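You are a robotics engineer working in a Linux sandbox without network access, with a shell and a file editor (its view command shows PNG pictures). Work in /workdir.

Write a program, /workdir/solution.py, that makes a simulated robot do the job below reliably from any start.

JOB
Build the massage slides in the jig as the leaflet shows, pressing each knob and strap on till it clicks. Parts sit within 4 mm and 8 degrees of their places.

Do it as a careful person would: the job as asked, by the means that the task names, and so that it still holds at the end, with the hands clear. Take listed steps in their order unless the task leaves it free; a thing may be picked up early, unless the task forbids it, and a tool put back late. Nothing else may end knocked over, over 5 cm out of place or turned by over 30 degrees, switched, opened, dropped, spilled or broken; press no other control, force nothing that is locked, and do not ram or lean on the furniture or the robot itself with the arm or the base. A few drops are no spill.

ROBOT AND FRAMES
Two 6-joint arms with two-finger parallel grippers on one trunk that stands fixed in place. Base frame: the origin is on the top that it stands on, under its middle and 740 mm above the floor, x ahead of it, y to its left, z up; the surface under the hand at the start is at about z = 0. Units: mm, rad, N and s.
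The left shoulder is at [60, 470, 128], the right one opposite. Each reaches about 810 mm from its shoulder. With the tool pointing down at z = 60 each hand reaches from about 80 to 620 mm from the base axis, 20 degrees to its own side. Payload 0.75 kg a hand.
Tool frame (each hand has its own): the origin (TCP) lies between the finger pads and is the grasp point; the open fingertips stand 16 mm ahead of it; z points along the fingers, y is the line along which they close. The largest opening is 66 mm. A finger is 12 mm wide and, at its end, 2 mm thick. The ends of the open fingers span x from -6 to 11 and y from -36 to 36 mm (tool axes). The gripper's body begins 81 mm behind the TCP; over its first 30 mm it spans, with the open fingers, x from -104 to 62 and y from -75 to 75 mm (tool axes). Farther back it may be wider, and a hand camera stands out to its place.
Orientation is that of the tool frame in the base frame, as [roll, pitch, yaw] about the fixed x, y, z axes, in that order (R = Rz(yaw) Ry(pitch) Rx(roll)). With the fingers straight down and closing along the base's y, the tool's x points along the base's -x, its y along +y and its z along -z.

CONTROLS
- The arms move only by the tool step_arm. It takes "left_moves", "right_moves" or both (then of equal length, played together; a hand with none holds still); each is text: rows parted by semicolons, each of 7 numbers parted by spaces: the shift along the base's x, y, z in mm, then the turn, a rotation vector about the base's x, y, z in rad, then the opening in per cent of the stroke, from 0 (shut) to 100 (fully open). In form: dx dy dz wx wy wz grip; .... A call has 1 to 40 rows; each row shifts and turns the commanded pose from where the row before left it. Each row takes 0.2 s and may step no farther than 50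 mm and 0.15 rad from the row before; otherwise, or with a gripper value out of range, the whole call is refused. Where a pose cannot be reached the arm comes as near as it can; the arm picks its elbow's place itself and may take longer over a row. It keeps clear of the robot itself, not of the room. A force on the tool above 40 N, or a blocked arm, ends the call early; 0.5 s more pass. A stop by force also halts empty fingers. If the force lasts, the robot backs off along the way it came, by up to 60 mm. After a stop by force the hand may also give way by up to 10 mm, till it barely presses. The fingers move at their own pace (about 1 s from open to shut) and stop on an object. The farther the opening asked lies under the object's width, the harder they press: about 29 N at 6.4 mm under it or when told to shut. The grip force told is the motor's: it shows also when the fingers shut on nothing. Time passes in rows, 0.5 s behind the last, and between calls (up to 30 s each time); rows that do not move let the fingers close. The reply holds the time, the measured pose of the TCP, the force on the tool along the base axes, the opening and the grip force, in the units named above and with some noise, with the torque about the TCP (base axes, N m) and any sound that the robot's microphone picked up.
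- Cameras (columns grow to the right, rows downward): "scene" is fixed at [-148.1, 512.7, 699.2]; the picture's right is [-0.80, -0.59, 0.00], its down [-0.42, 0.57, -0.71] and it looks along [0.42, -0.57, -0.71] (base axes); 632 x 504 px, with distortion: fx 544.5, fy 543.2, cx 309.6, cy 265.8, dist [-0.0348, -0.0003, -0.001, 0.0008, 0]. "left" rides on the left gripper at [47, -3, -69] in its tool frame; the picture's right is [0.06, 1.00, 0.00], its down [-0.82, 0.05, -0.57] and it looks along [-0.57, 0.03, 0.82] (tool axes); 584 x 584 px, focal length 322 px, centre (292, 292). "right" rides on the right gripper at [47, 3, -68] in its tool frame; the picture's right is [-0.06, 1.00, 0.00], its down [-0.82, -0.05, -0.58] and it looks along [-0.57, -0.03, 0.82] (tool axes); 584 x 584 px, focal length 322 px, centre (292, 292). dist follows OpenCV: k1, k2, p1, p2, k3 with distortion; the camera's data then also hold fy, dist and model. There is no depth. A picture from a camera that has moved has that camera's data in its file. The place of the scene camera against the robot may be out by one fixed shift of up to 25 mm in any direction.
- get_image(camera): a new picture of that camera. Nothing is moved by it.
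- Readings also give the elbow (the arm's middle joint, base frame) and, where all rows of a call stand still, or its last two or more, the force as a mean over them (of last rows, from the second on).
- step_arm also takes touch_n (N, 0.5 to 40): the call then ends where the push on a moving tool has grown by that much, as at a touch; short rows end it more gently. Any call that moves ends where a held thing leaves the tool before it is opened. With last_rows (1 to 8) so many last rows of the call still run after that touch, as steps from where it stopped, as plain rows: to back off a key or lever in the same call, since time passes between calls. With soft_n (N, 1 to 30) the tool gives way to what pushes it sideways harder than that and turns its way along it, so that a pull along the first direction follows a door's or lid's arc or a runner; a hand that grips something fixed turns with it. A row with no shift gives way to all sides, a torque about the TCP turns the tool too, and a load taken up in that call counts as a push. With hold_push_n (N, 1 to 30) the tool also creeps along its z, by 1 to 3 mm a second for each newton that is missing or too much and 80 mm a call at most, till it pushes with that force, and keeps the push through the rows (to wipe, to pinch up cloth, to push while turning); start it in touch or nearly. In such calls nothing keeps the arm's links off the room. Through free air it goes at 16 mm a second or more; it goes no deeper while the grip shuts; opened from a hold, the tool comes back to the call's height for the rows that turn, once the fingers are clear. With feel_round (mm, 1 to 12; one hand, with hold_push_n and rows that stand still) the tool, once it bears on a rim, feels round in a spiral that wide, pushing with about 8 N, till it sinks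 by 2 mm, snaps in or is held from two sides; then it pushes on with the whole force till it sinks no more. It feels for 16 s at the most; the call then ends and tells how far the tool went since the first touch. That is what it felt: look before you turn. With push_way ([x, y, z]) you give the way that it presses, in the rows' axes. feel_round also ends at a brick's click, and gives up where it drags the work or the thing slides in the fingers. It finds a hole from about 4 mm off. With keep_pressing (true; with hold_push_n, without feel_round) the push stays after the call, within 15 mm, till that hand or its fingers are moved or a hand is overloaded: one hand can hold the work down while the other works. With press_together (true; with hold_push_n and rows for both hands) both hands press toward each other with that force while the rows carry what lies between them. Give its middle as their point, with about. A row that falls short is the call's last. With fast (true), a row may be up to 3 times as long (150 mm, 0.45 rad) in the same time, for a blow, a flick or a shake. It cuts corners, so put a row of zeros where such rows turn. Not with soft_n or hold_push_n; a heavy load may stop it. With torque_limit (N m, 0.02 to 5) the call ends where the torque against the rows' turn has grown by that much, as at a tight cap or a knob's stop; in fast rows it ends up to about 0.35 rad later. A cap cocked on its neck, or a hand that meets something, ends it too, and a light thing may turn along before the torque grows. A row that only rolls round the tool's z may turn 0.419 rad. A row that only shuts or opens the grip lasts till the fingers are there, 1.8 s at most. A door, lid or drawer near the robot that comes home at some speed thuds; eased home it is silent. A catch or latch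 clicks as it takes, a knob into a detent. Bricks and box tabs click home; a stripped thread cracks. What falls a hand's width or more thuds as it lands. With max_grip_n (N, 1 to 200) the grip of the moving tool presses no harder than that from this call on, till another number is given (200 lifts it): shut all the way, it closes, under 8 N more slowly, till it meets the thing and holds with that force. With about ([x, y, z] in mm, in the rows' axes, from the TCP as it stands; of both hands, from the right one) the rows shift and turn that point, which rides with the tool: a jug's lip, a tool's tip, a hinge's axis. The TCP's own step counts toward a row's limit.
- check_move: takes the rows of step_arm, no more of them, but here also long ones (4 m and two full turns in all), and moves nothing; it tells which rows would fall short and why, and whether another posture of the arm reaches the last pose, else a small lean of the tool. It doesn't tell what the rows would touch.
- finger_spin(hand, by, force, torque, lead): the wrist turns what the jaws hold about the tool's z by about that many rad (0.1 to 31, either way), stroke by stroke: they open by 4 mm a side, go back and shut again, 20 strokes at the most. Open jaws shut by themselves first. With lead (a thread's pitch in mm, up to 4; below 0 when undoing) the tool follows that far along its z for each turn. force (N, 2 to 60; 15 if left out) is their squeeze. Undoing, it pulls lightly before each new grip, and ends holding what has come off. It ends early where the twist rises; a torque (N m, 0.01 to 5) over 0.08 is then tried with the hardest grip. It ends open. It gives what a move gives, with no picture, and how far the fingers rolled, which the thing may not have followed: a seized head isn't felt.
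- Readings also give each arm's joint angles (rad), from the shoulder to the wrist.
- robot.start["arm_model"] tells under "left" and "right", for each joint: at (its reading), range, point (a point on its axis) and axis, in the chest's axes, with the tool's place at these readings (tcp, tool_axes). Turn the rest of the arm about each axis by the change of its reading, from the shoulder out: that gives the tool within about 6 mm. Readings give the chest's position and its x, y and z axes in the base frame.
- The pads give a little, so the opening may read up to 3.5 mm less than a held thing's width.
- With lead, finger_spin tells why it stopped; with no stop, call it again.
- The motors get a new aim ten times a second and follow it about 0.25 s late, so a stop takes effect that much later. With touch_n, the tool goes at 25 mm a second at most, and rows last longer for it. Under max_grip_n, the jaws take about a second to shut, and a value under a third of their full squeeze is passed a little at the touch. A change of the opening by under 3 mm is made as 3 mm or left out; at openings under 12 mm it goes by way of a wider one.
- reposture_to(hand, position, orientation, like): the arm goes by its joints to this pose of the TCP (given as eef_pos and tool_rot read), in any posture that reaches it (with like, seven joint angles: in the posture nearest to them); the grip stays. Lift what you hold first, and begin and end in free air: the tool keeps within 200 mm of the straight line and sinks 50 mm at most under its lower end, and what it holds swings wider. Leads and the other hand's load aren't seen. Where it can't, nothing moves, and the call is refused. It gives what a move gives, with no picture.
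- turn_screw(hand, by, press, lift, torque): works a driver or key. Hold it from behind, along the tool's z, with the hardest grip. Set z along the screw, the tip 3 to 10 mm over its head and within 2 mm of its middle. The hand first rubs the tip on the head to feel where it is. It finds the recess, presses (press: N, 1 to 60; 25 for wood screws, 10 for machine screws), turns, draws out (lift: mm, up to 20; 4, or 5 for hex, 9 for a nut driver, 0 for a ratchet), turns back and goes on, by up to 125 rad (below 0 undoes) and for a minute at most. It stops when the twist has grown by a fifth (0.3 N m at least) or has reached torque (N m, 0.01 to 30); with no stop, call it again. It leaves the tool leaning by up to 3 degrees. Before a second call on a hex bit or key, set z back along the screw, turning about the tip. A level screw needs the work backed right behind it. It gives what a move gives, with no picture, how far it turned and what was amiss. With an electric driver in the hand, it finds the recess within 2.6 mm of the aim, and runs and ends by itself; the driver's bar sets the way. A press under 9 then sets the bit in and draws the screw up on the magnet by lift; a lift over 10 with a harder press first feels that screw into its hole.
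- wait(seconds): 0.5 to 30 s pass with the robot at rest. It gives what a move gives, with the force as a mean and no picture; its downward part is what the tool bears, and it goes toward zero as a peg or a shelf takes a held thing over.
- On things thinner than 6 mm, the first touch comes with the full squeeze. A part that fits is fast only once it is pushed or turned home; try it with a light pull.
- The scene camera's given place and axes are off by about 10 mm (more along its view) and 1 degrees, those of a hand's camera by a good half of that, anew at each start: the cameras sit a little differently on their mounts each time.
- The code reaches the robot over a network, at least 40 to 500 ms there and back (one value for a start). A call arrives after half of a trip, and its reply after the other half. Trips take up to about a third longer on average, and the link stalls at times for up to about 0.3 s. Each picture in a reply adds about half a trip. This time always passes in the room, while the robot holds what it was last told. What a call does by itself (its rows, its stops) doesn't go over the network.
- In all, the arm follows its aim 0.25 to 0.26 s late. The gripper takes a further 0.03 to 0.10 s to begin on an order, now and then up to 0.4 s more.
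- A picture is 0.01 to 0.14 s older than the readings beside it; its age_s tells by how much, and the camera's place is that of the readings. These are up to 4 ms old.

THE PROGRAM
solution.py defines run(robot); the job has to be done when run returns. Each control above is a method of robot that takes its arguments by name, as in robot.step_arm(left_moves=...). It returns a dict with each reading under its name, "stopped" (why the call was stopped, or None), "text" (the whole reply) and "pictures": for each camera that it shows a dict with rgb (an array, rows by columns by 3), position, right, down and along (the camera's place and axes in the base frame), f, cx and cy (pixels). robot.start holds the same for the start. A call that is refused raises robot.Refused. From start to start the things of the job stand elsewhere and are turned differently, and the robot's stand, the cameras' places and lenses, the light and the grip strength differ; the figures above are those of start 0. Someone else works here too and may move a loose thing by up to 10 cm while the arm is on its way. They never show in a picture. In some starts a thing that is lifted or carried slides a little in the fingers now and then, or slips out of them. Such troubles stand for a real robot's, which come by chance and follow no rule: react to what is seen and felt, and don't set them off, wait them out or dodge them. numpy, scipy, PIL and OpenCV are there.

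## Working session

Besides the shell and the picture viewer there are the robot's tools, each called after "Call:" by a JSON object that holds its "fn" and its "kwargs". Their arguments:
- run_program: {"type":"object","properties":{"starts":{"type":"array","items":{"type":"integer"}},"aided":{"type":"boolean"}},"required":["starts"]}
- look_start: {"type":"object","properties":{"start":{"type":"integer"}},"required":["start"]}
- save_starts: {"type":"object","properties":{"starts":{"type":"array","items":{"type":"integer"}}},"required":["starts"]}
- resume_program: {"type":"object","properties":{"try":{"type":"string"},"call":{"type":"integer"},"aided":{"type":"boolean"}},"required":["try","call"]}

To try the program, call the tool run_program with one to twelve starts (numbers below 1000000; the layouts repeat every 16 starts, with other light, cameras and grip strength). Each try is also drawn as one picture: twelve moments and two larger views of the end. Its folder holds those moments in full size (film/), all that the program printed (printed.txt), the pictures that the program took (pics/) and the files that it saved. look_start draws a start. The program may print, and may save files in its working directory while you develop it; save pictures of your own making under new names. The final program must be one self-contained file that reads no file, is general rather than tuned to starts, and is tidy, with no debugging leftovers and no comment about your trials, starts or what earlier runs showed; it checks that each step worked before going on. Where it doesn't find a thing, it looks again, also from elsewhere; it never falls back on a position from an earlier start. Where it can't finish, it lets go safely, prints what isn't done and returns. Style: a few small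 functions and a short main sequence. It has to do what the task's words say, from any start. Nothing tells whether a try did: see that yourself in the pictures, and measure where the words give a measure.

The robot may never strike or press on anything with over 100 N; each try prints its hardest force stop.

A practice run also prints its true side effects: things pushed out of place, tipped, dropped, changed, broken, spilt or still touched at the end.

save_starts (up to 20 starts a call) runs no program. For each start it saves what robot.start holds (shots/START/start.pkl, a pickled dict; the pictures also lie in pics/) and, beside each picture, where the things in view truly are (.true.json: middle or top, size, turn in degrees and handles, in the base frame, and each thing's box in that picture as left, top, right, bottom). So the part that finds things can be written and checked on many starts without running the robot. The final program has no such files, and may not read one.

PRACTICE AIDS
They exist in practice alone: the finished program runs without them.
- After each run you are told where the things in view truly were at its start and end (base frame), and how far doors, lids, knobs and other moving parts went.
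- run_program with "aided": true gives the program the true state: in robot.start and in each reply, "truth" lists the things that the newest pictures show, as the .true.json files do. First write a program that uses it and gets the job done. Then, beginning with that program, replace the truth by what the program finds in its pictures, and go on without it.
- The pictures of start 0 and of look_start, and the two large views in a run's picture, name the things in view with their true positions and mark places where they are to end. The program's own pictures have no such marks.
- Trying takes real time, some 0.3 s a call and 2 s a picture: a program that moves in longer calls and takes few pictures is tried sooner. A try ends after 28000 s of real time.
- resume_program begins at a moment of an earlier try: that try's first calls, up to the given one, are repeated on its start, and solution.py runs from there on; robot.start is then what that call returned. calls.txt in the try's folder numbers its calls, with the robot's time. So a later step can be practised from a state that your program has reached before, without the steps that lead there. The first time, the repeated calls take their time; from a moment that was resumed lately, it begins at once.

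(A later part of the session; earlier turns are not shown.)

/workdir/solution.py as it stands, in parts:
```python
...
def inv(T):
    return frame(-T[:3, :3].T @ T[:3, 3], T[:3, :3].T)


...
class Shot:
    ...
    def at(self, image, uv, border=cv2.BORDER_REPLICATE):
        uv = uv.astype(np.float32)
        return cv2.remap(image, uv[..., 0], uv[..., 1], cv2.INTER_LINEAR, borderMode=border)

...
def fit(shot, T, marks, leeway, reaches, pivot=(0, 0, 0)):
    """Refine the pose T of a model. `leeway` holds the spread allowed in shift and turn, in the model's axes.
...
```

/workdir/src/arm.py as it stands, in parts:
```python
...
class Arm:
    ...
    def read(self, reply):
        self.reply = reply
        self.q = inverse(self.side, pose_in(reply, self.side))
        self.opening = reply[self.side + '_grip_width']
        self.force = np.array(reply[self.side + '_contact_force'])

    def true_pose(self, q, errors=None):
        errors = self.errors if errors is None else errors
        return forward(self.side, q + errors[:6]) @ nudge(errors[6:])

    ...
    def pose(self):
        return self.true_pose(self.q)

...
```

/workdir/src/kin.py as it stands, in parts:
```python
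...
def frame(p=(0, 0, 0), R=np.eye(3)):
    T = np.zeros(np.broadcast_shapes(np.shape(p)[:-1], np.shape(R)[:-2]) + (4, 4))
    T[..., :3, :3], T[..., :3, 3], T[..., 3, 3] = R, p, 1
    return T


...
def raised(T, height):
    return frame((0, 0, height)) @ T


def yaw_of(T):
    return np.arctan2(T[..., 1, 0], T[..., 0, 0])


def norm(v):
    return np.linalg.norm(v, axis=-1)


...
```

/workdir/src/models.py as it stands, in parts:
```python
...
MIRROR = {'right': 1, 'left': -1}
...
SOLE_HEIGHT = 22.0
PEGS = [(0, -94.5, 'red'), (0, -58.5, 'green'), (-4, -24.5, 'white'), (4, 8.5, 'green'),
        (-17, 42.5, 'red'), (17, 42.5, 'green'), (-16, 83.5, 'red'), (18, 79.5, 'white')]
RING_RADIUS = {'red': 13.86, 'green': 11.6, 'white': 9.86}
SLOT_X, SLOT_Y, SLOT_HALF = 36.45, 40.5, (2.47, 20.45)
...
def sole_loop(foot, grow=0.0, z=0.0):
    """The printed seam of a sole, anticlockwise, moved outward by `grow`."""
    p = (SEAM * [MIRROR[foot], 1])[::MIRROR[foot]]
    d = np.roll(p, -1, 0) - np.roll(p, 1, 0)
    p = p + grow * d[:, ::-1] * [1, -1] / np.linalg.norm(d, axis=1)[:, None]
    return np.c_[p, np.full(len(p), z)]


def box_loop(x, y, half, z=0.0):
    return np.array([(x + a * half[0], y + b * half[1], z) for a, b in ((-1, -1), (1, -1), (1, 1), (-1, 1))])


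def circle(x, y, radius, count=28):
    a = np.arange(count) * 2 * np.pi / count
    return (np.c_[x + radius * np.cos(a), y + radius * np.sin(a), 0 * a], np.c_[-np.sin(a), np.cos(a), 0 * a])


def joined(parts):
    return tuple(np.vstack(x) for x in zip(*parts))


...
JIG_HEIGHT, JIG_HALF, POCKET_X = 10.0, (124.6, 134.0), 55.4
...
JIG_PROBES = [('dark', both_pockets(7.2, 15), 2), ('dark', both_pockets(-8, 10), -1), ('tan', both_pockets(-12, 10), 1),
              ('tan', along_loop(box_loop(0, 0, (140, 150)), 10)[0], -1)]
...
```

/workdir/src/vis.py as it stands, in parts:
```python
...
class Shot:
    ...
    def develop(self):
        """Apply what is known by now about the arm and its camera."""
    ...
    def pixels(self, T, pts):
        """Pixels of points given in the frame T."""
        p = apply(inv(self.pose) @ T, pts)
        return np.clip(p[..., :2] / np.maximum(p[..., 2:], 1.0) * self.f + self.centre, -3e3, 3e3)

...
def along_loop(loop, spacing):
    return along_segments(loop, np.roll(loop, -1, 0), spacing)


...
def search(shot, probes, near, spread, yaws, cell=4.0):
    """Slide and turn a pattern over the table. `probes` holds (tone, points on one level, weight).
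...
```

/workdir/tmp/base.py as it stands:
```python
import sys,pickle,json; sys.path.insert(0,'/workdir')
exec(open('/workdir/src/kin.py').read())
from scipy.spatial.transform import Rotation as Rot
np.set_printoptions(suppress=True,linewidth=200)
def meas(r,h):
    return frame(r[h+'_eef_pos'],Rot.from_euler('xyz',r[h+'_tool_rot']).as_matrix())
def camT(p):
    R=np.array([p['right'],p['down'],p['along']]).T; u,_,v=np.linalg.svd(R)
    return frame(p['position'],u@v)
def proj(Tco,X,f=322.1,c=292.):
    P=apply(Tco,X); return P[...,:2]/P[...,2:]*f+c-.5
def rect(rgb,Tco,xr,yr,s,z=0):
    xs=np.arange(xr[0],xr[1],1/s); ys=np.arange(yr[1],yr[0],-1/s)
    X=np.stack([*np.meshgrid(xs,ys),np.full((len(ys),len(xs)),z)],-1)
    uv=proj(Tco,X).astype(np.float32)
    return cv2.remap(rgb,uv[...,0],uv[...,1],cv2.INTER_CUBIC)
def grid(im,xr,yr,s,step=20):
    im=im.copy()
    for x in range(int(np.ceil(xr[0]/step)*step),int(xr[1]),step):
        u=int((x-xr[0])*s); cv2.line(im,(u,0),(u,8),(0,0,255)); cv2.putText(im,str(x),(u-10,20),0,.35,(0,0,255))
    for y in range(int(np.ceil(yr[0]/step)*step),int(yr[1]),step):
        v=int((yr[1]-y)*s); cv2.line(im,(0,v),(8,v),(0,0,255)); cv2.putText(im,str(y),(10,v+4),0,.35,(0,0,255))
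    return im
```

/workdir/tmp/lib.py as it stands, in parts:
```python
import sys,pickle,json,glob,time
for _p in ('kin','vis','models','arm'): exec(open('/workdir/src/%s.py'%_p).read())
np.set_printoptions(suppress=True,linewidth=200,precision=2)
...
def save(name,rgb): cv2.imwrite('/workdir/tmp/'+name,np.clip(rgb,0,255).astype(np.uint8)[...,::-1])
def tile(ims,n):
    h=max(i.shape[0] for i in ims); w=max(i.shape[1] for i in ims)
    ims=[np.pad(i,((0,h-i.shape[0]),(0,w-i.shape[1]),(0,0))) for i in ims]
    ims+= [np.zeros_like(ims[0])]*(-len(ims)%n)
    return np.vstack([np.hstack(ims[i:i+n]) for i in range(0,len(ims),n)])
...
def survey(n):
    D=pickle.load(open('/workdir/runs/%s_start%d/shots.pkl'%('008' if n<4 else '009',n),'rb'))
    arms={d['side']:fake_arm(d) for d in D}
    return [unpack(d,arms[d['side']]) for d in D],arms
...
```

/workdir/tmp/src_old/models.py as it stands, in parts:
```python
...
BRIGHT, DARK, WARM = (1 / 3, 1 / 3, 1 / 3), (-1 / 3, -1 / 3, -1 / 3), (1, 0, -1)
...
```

```bash
cd /workdir && sed -n 1,22p tmp/ba2.py; cat > src/calib.py <<'EOF'


# ---------------------------------------------------------------- what the readings are out by

ERROR_SPREAD = np.array([0.03] * 6 + [1.0] * 3 + [0.008] * 3)
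Sighting = namedtuple('Sighting', 'q seen weight level')


def note(found, level=None):
    """Keep a good fit for the calibration: of the jig, or of a flat thing whose height `level` is known."""
    if found.share > 0.7 and found.count > 170:
        blur = 4 * inv(found.weight) + np.diag([0.5] * 3 + [0.003] * 3) ** 2
        found.shot.arm.sightings.append(Sighting(found.shot.q, inv(found.shot.pose) @ found.pose, blur, level))


def calibrate(arms, jig):
    """Set the arms' errors so that all sightings agree. Gives the jig's pose."""
    sets = []
    for arm in arms:
        if arm.sightings:
            q, seen, blur, level = map(np.array, zip(*arm.sightings))
            loose = level != None                               # noqa: E711
            blur[loose] += np.diag([1e6, 1e6, 0, 0, 0, 1e3])
            sets.append((arm, q, arm.mount @ seen, np.linalg.cholesky(inv(blur)), loose, np.where(loose, level, 0)))

    def jig_at(x):
        return frame((x[0], x[1], JIG_HEIGHT), rot(Z, x[2]))

    def misfit(x):
        out = []
        for (arm, q, seen, weight, loose, level), errors in zip(sets, x[3:].reshape(-1, 12)):
            T = arm.true_pose(q, errors) @ seen
            flat = frame(np.c_[T[:, :2, 3], level.astype(float)], rot(Z, yaw_of(T)))
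            out += [np.einsum('ni,nij->nj', gap(T, np.where(loose[:, None, None], flat, jig_at(x))), weight).ravel(),
                    errors / ERROR_SPREAD]
        return np.concatenate(out)

    start = np.r_[jig[:2, 3], yaw_of(jig), np.ravel([s[0].errors for s in sets])]
    x = optimize.least_squares(misfit, start, loss='soft_l1', f_scale=2.0, x_scale='jac', max_nfev=25).x
    for (arm, *_), errors in zip(sets, x[3:].reshape(-1, 12)):
        arm.errors = errors
    calibrate.last = misfit(x)
    return jig_at(x)
EOF
cat >> src/models.py <<'EOF'


def sole_probes(foot):
    slots = np.array([(s * SLOT_X, SLOT_Y + y, SOLE_HEIGHT) for s in (-1, 1) for y in range(-16, 17, 4)])
    return [('tan', sole_loop(foot, -4, SOLE_HEIGHT), 2), ('tan', sole_loop(foot, 14, SOLE_HEIGHT), -2),
            ('tan', slots, -0.5), ('tan', np.array([(x * MIRROR[foot], y, SOLE_HEIGHT) for x, y, _ in PEGS]), 0.5)]


def sole_marks(foot):
    slots = joined([along_loop(box_loop(s * SLOT_X, SLOT_Y, SLOT_HALF), 2.5) for s in (-1, 1)])
    rings = joined([circle(x * MIRROR[foot], y, RING_RADIUS[kind]) for x, y, kind in PEGS])
    lines = joined([along_loop(sole_loop(foot), 3), rings])
    return lambda shot, T: [(*lines, BRIGHT, True), (*slots, DARK, False)]
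EOF
sed -i "s/for _p in ('kin','vis','models','arm')/for _p in ('kin','vis','models','arm','calib')/" tmp/lib.py
cat >> tmp/lib.py <<'EOF'
def calibrated(n,verbose=False):
    S,arms=survey(n); best=(0,None); F=[]
    for i,s in enumerate(S):
        sc,T=search(s,JIG_PROBES,(330,0),520,np.radians(np.arange(-120,-59,5)),5)[0]
        if sc>.2:
            f=fit(s,raised(T,10),jig_marks,[15,15,15,.06,.06,.06],(10,10,6,4,3,2)); F.append(f); best=max(best,(sc,i,f.pose))
    for f in F:
        if norm(f.pose[:2,3]-best[2][:2,3])<150: note(f)
    jig=calibrate(arms.values(),best[2])
    for s in S: s.develop()
    return S,arms,jig
EOF
cat > tmp/t4.py <<'EOF'
exec(open('/workdir/tmp/lib.py').read())
for n in range(16):
    t=time.time(); S,arms,jig=calibrated(n); o=[]
    print(n,jig[:2,3].round(),np.degrees(yaw_of(jig)).round(1),'res',abs(calibrate.last).max().round(1),calibrate.last.std().round(2),[np.degrees(a.errors[:6]).round(1) for a in arms.values()],'%.1fs'%(time.time()-t))
    for foot in MIRROR:
        tr=[t for s in S for t in s.truth if t['name'].startswith(foot)][0]; o=[]
        for i,s in enumerate(S):
            sc,T=search(s,sole_probes(foot),(350,jig[1,3]-400*MIRROR[foot]),300,np.radians(np.arange(0,360,6)),5)[0]
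            if sc>.45:
                f=fit(s,raised(T,22),sole_marks(foot),[15,15,10,.03,.03,.1],(6,6,4,3,2))
                o.append('%d:%.2f/%.2f/%d %s'%(i,sc,f.share,f.count,np.r_[f.pose[:3,3]-[*tr['centre'][:2],22],(np.degrees(yaw_of(f.pose))-tr['yaw']+180)%360-180].round().astype(int)))
        print('    ',foot,' '.join(o))
EOF
python3 tmp/t4.py
```

```text
exec(open('/workdir/tmp/base.py').read())
src=open('tmp/ba_sole.py').read(); exec(src[src.index('def samp'):src.index('V=[]')])
rings,slots,VV=pickle.load(open('tmp/sole_ba.pkl','rb'))
NOM=np.array([[0,-94.5],[0,-58.5],[-4,-24.5],[4,8.5],[-17,42.5],[17,42.5],[-16,83.5],[18,79.5]])
def f(x): return ((rings[:,:2]@rot_z(x[0])[:2,:2].T)*x[1]+x[2:]-NOM).ravel()
s=optimize.least_squares(f,[0,1,0,0]); x=s.x; print(x,s.fun.round(2)); print(slots[:,:2]@rot_z(x[0])[:2,:2].T*x[1]+x[2:],slots[:,2:]*x[1],rings[:,2]*x[1])
A=frame([x[2],x[3],0],rot_z(x[0]))
V=[]
for k,(T,e) in enumerate(VV):
    if k in (5,9,0,10): continue
    T=T.copy(); T[:3,3]*=x[1]; T=T@inv(A); rgb=e['pic']['rgb'].astype(float)
    V.append(dict(T=T,g=np.log(rgb[...,0]+rgb[...,1]+10),c=(rgb[...,0]-rgb[...,2])/(rgb.sum(2)+30),e=e))
from scipy.interpolate import splprep,splev
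half=np.array([[0,-118.5],[12,-117],[21,-111],[27,-100],[28.7,-88],[27.5,-70],[25.8,-48],[27,-30],[29.5,-12],[35,4],[41,21],[42.7,35],[43,55],[41,78],[35,95],[25,109],[13,116]])
C=np.vstack([half,[[0,117.5]],half[:0:-1]*[-1,1]])
def resample(C,n):
    tck,_=splprep(np.vstack([C,C[:1]]).T,s=0,per=1); D=np.array(splev(np.linspace(0,1,3000),tck)).T
    L=np.r_[0,np.cumsum(np.linalg.norm(np.diff(D,axis=0),axis=1))]; u=np.interp(np.arange(n)/n*L[-1],L,np.linspace(0,1,3000))
    P=np.array(splev(u,tck)).T; d=np.array(splev(u,tck,der=1)).T; d/=np.linalg.norm(d,axis=1)[:,None]
    return np.c_[P,0*u],np.c_[d[:,1],-d[:,0],0*u]
def offs(P,N,key,kind,rng):
    O=[]
0 [ 315. -105.] -90.9 res 3.3 0.62 [array([ 0.7,  0.7,  0.2, -5.7, -1.1,  0.6]), array([-1.1, -0.1,  0.1,  0.7,  3.6,  1.3])] 1.4s
     right 7:0.54/0.47/125 [-19 -13  12   2] 8:0.71/0.37/174 [-11  -7   2   2] 11:0.56/0.40/168 [-16  14  15  -6] 13:0.79/0.89/464 [-13  -3  -1  -1]
     left 4:0.69/0.42/211 [  3 -10  -4   2] 5:0.63/0.88/392 [ 1 -7  1 -1] 6:0.75/0.42/217 [ 0 -4 -4 -3]
1 [318. -52.] -90.1 res 2.5 0.46 [array([ 1.1,  0.6,  0.4, -4.3,  0.6, -1. ]), array([-0.8,  0.4,  0.8,  2.2,  1. , -0.4])] 1.3s
     right 7:0.67/0.66/304 [-13  -5  10  -1] 8:0.53/0.99/314 [-8  0 -1  0] 9:0.46/0.27/118 [ 375 -259    1  101] 13:0.83/0.99/521 [-6 -1 -1  0]
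     left 0:0.50/0.38/148 [-20  22  20  -2] 4:0.74/0.50/252 [ -2 -10   7   4] 5:0.54/0.66/149 [-10 -17  23   1] 6:0.77/0.88/462 [-4 -2  0  0]
2 [ 323. -146.] -88.9 res 1.5 0.38 [array([-0.7,  0.3,  0.1,  0.8,  0.3,  0.9]), array([ 0.3, -0.1,  0.1,  2.1, -2.7,  0.5])] 1.3s
     right 7:0.75/0.89/450 [14  8  1  1] 8:0.66/0.96/455 [12  7  0  1] 13:0.64/0.88/294 [11  7  1  1]
     left 5:0.52/0.99/376 [-4  4  1  2]
3 [317. -98.] -88.9 res 1.7 0.43 [array([-0.4, -0.4,  0.5,  1.8,  0. ,  0.4]), array([-0.1, -0.4,  0.6, -3. ,  1.4, -0.1])] 1.3s
     right 7:0.62/0.51/224 [-22 -11   2   5] 8:0.72/0.48/219 [-17 -12   4  -2] 9:0.56/0.96/380 [-10 -13  -5   1] 13:0.79/0.86/453 [-1 -3 -3  1]
     left 5:0.69/0.91/450 [-8  1 -4  0]
4 [ 322. -109.] -90.7 res 1.8 0.37 [array([-1.4, -0.1, -0. , -0.6,  0.1,  0.6]), array([ 0.2, -0.1,  0.6, -3. ,  0.4,  1.2])] 1.3s
     right 7:0.64/0.85/377 [-4 -5 -5 -1] 8:0.67/0.59/263 [-12  -8   9  -2] 9:0.57/0.99/425 [-5 -7 -4 -1] 13:0.77/0.33/172 [-19   2   8  -2]
     left 4:0.60/0.99/425 [  1 -12  -1   0] 5:0.79/0.97/506 [  2 -10   2   0] 6:0.61/0.98/415 [ 9  0 -3  0]
5 [ 326. -297.] -89.6 res 1.4 0.54 [array([0., 0., 0., 0., 0., 0.]), array([-0. , -0.4,  0. ,  1.3, -1.4, -2.1])] 1.2s
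     right 7:0.83/0.99/520 [11  6 -1  0]
     left 4:0.61/0.98/437 [ -8 -21   6  -1] 5:0.72/0.93/368 [-17 -20   4   0] 11:0.54/0.47/180 [ 7 -1 -6  3] 12:0.47/0.72/156 [ -1 -10  11   1]
6 [ 333. -209.] -90.8 res 2.1 0.64 [array([0., 0., 0., 0., 0., 0.]), array([ 0. , -0.4,  0.3, -3.6, -2.8,  1.6])] 1.2s
     right 7:0.80/0.55/290 [ 4 -8 13  1] 8:0.54/0.54/167 [ 4 -4 21 -1] 13:0.63/0.94/426 [ 5 -6 -2 -1]
     left 4:0.81/0.94/493 [-2  9  0 -3] 5:0.80/0.91/478 [-1  4 -2 -3] 6:0.73/0.96/442 [-22  -4  -3  -3]
7 [313. -96.] -89.6 res 2.0 0.56 [array([-0.3, -0. ,  0.5,  1.3,  2.6,  0.2]), array([-0.7, -0.3, -0.4,  3.4,  1.8, -1.8])] 1.3s
     right 7:0.69/0.93/362 [-3  4  2  1] 8:0.79/0.98/512 [-3  4  2  1] 13:0.80/0.68/356 [-10  10  17   2]
     left 0:0.51/0.40/159 [-14  20   6  -5] 4:0.62/0.48/206 [-14 -13  23   2] 5:0.80/0.80/417 [-8  1 -1  1] 6:0.72/0.87/443 [-8  3 -2  1]
8 [ 327. -104.] -89.6 res 2.7 0.63 [array([ 0.3, -0.5,  0.5,  1.2,  0.5,  0.4]), array([ 1.4, -0.6, -0.2, -3.5, -2.9, -4.6])] 1.2s
     right 7:0.57/0.52/169 [-2 -6 13 -4] 8:0.71/0.99/430 [12 -1 -1  0] 13:0.80/0.67/352 [5 3 8 2]
     left 3:0.80/0.54/284 [-4 -8 12  2] 4:0.76/0.69/328 [ 1 -4 -4  1] 5:0.80/0.67/350 [-2 -5 -3  1] 6:0.64/0.72/288 [8 3 3 1]
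9 [321.  -1.] -90.2 res 1.1 0.34 [array([-0.3, -0.4, -0.5,  0.2, -0.3, -1.1]), array([ 0.7, -0.7, -0.1, -1.3, -0.5,  0.4])] 1.2s
     right 8:0.47/0.30/76 [  1 -14   2   4] 11:0.60/0.42/182 [ 4  9  1 -4] 12:0.55/0.89/329 [ 1  2 -1  0] 13:0.67/0.79/386 [ 2  0 -1  0]
     left 1:0.80/0.99/521 [ 2 -4  3  0] 5:0.47/0.46/125 [ -3 -12   4   5] 6:0.80/0.93/489 [ 2 -3  1  0]
10 [ 320. -106.] -91.2 res 1.7 0.52 [array([-0.7, -0.2, -1.2, -2.8, -2.9, -1.7]), array([-1.3, -0.1,  0.4,  0.2,  1.8, -1.3])] 1.3s
     right 8:0.69/0.97/450 [-8 -5  1 -1] 11:0.54/0.52/182 [-15   9  16   0] 13:0.80/0.93/487 [-8 -5  0 -1]
     left 4:0.62/1.00/436 [10 -6  6 -1] 5:0.74/0.96/444 [12 -5  5 -1] 6:0.73/1.00/522 [  7 -10   6  -1]
11 [321. -99.] -90.3 res 2.6 0.55 [array([-0.1, -0.2, -0.4, -1.1, -0.7, -1.4]), array([-1.6, -0.1, -0.2,  4.6,  0.7,  2. ])] 1.3s
     right 7:0.66/0.89/359 [1 3 3 0] 8:0.83/0.98/516 [0 3 2 0] 13:0.74/0.55/238 [-9 11 15  3]
     left 4:0.54/0.99/390 [ 3  0  2 -1] 5:0.70/0.93/411 [ 4  0  4 -1] 6:0.57/0.98/418 [ 2  1  1 -1]
12 [ 316. -200.] -89.5 res 1.6 0.51 [array([-1.9,  0.7,  0.1, -1.2, -0.3,  2.8]), array([ 0.6, -0.2,  0.2, -0.7,  0.5,  2. ])] 1.3s
     right 7:0.70/0.98/478 [ 1  1 -1  1] 13:0.50/0.99/385 [-1  0 -1  1]
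     left 4:0.81/0.98/511 [-10  -4   4   1] 5:0.80/0.60/315 [-19   0  22   4] 6:0.72/0.60/292 [-4  3 13  0]
13 [ 321. -197.] -89.3 res 1.2 0.47 [array([0., 0., 0., 0., 0., 0.]), array([-0. , -0.3,  0.1,  2.1, -1.2,  1.9])] 1.2s
     right 7:0.72/0.73/356 [ 8  8 -1  0] 8:0.77/0.95/491 [ 7  7 -2  0] 13:0.65/0.47/156 [ 1 13  4  4]
     left 5:0.74/0.99/495 [ 5  6  1 -1]
14 [ 319. -307.] -90.9 res 2.1 0.69 [array([0., 0., 0., 0., 0., 0.]), array([ 0. , -0.3,  0.5, -3.2,  0.9, -2. ])] 1.2s
     right 7:0.77/0.98/506 [-5 -4 -5 -1]
     left 4:0.77/0.92/483 [-16   2  -4   1] 5:0.74/0.53/276 [-35  18   5   0]
15 [313.  -5.] -91.1 res 2.0 0.51 [array([-0.8, -0.5, -0.5, -0.9, -0.6, -1.3]), array([ 0.1, -0.2,  0. , -2.4,  3.5,  2.8])] 1.2s
     right 8:0.58/0.31/130 [ -9 -14   4   4] 11:0.61/0.85/378 [-14  -4   0  -1] 12:0.54/0.75/190 [-16  -3   1  -1] 13:0.81/0.86/452 [-11  -5   0  -1]
     left 1:0.53/0.41/168 [ 8 -6 -3 -7] 4:0.69/0.67/312 [  0 -11   3   0] 5:0.66/0.53/235 [ -8 -17  10   2] 6:0.80/0.94/492 [ 2 -8  1 -2]
```

```bash
cd /workdir && cat > tmp/t5.py <<'EOF'
exec(open('/workdir/tmp/lib.py').read())
S,arms,jig=calibrated(2)
# planar fit of the leaflet by SIFT matches + triangulation
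sift=cv2.SIFT_create(); ids=[3,4,5,10,11,12,13]
kp={i:sift.detectAndCompute(cv2.resize(S[i].rgb.mean(2).clip(0,255).astype(np.uint8),None,fx=2,fy=2),cv2.resize(S[i].free,None,fx=2,fy=2)) for i in ids}
P=[]
def ray(s,u): r=s.pose[:3,:3]@np.r_[((np.array(u)+.5)/2-.5-s.centre)/s.f,1]; return r/norm(r)
for i in ids:
  for j in ids:
    if j<=i or S[i].side!=S[j].side: continue
    for a,b in cv2.BFMatcher().knnMatch(kp[i][1],kp[j][1],k=2):
        if a.distance<.7*b.distance:
            r1,r2=ray(S[i],kp[i][0][a.queryIdx].pt),ray(S[j],kp[j][0][a.trainIdx].pt); o1,o2=S[i].pose[:3,3],S[j].pose[:3,3]
            t=np.linalg.lstsq(np.c_[r1,-r2],o2-o1,rcond=None)[0]; p,q=o1+t[0]*r1,o2+t[1]*r2
            if norm(p-q)<2 and p[2]>25 and p[0]>450 and np.arccos(r1@r2)>.12: P.append((p+q)/2)
P=np.array(P); print(len(P))
r=optimize.least_squares(lambda x:P[:,0]-(x[0]+x[1]*P[:,1]+x[2]*P[:,2]),[500,0,.3],loss='cauchy'); x=r.x; yaw=-np.arctan(x[1]); lean=np.arctan(x[2]*np.cos(yaw)); print(x,np.degrees([yaw,lean]),np.median(abs(r.fun)))
y0=-130; T=frame((x[0]+x[1]*y0,y0,0),rot(Z,yaw-np.pi/2)@rot(X,np.pi/2-lean))
ims=[]
for i in (4,10,11,12):
    xs=np.arange(-260,260,.7); ys=np.arange(340,-30,-.7); G=np.stack(np.broadcast_arrays(xs[None],ys[:,None],0),-1)
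    im=S[i].at(S[i].rgb,S[i].pixels(T,G),cv2.BORDER_CONSTANT).clip(0,255).astype(np.uint8)
    for v in range(-250,260,50): cv2.putText(im,str(v),(int((v+260)/.7)-8,20),0,.35,(255,0,0)); cv2.line(im,(int((v+260)/.7),0),(int((v+260)/.7),10),(255,0,0))
    for v in range(0,340,50): cv2.putText(im,str(v),(12,int((340-v)/.7)+4),0,.35,(255,0,0)); cv2.line(im,(0,int((340-v)/.7)),(10,int((340-v)/.7)),(255,0,0))
    ims.append(im)
save('a.png',tile(ims,2))
EOF
python3 tmp/t5.py
```

```text
975
[518.84   0.12   0.58] [-6.94 30.07] 1.5182152422809168
```

View /workdir/tmp/a.png

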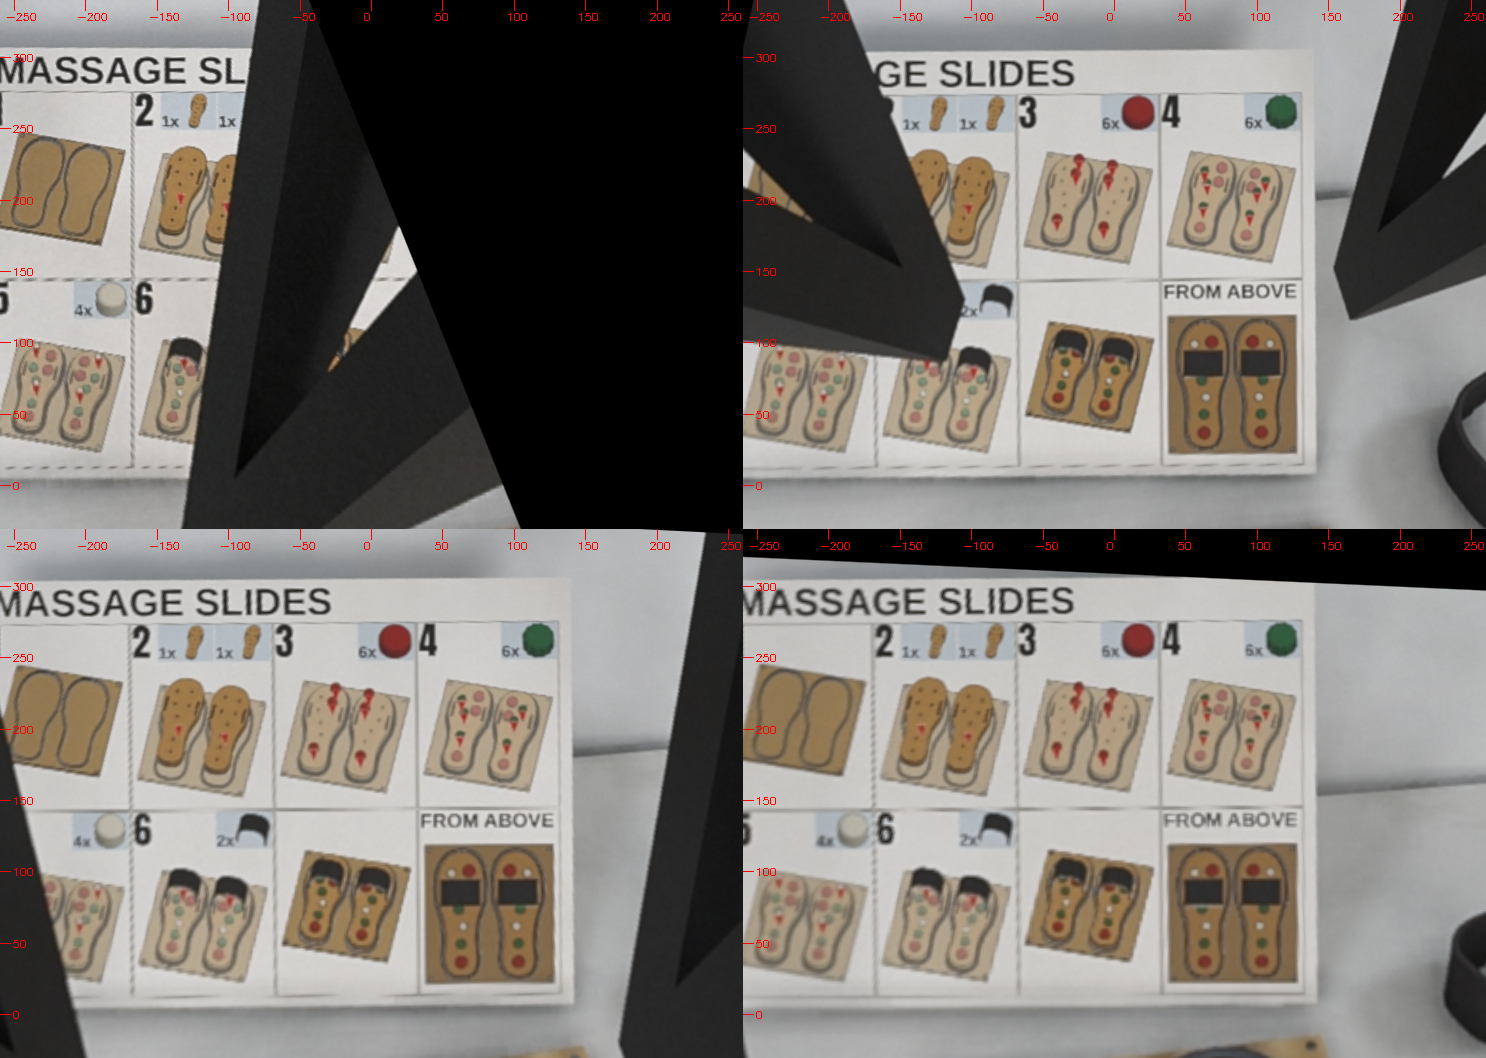

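```bash
cd /workdir && ls runs/009_start9/film runs/006_start9/film | head -40; python3 -c "
import cv2,numpy as np
ims=[cv2.imread('shots/%d/pics/000_scene.png'%n) for n in (1,3,6,9,12,13)]
h=max(i.shape[0] for i in ims); w=max(i.shape[1] for i in ims)
ims=[np.pad(i,((0,h-i.shape[0]),(0,w-i.shape[1]),(0,0))) for i in ims]
cv2.imwrite('tmp/a.png',np.vstack([np.hstack(ims[:3]),np.hstack(ims[3:])]))"
```

```text
runs/006_start9/film:
00_0s.png
01_24s.png
02_49s.png
03_80s.png
04_109s.png
05_139s.png
06_178s.png
07_225s.png
08_281s.png
09_369s.png
10_459s.png
11_558s.png

runs/009_start9/film:
00_0s.png
01_14s.png
02_21s.png
03_36s.png
04_54s.png
05_60s.png
06_76s.png
07_81s.png
08_99s.png
09_110s.png
10_119s.png
11_127s.png
```

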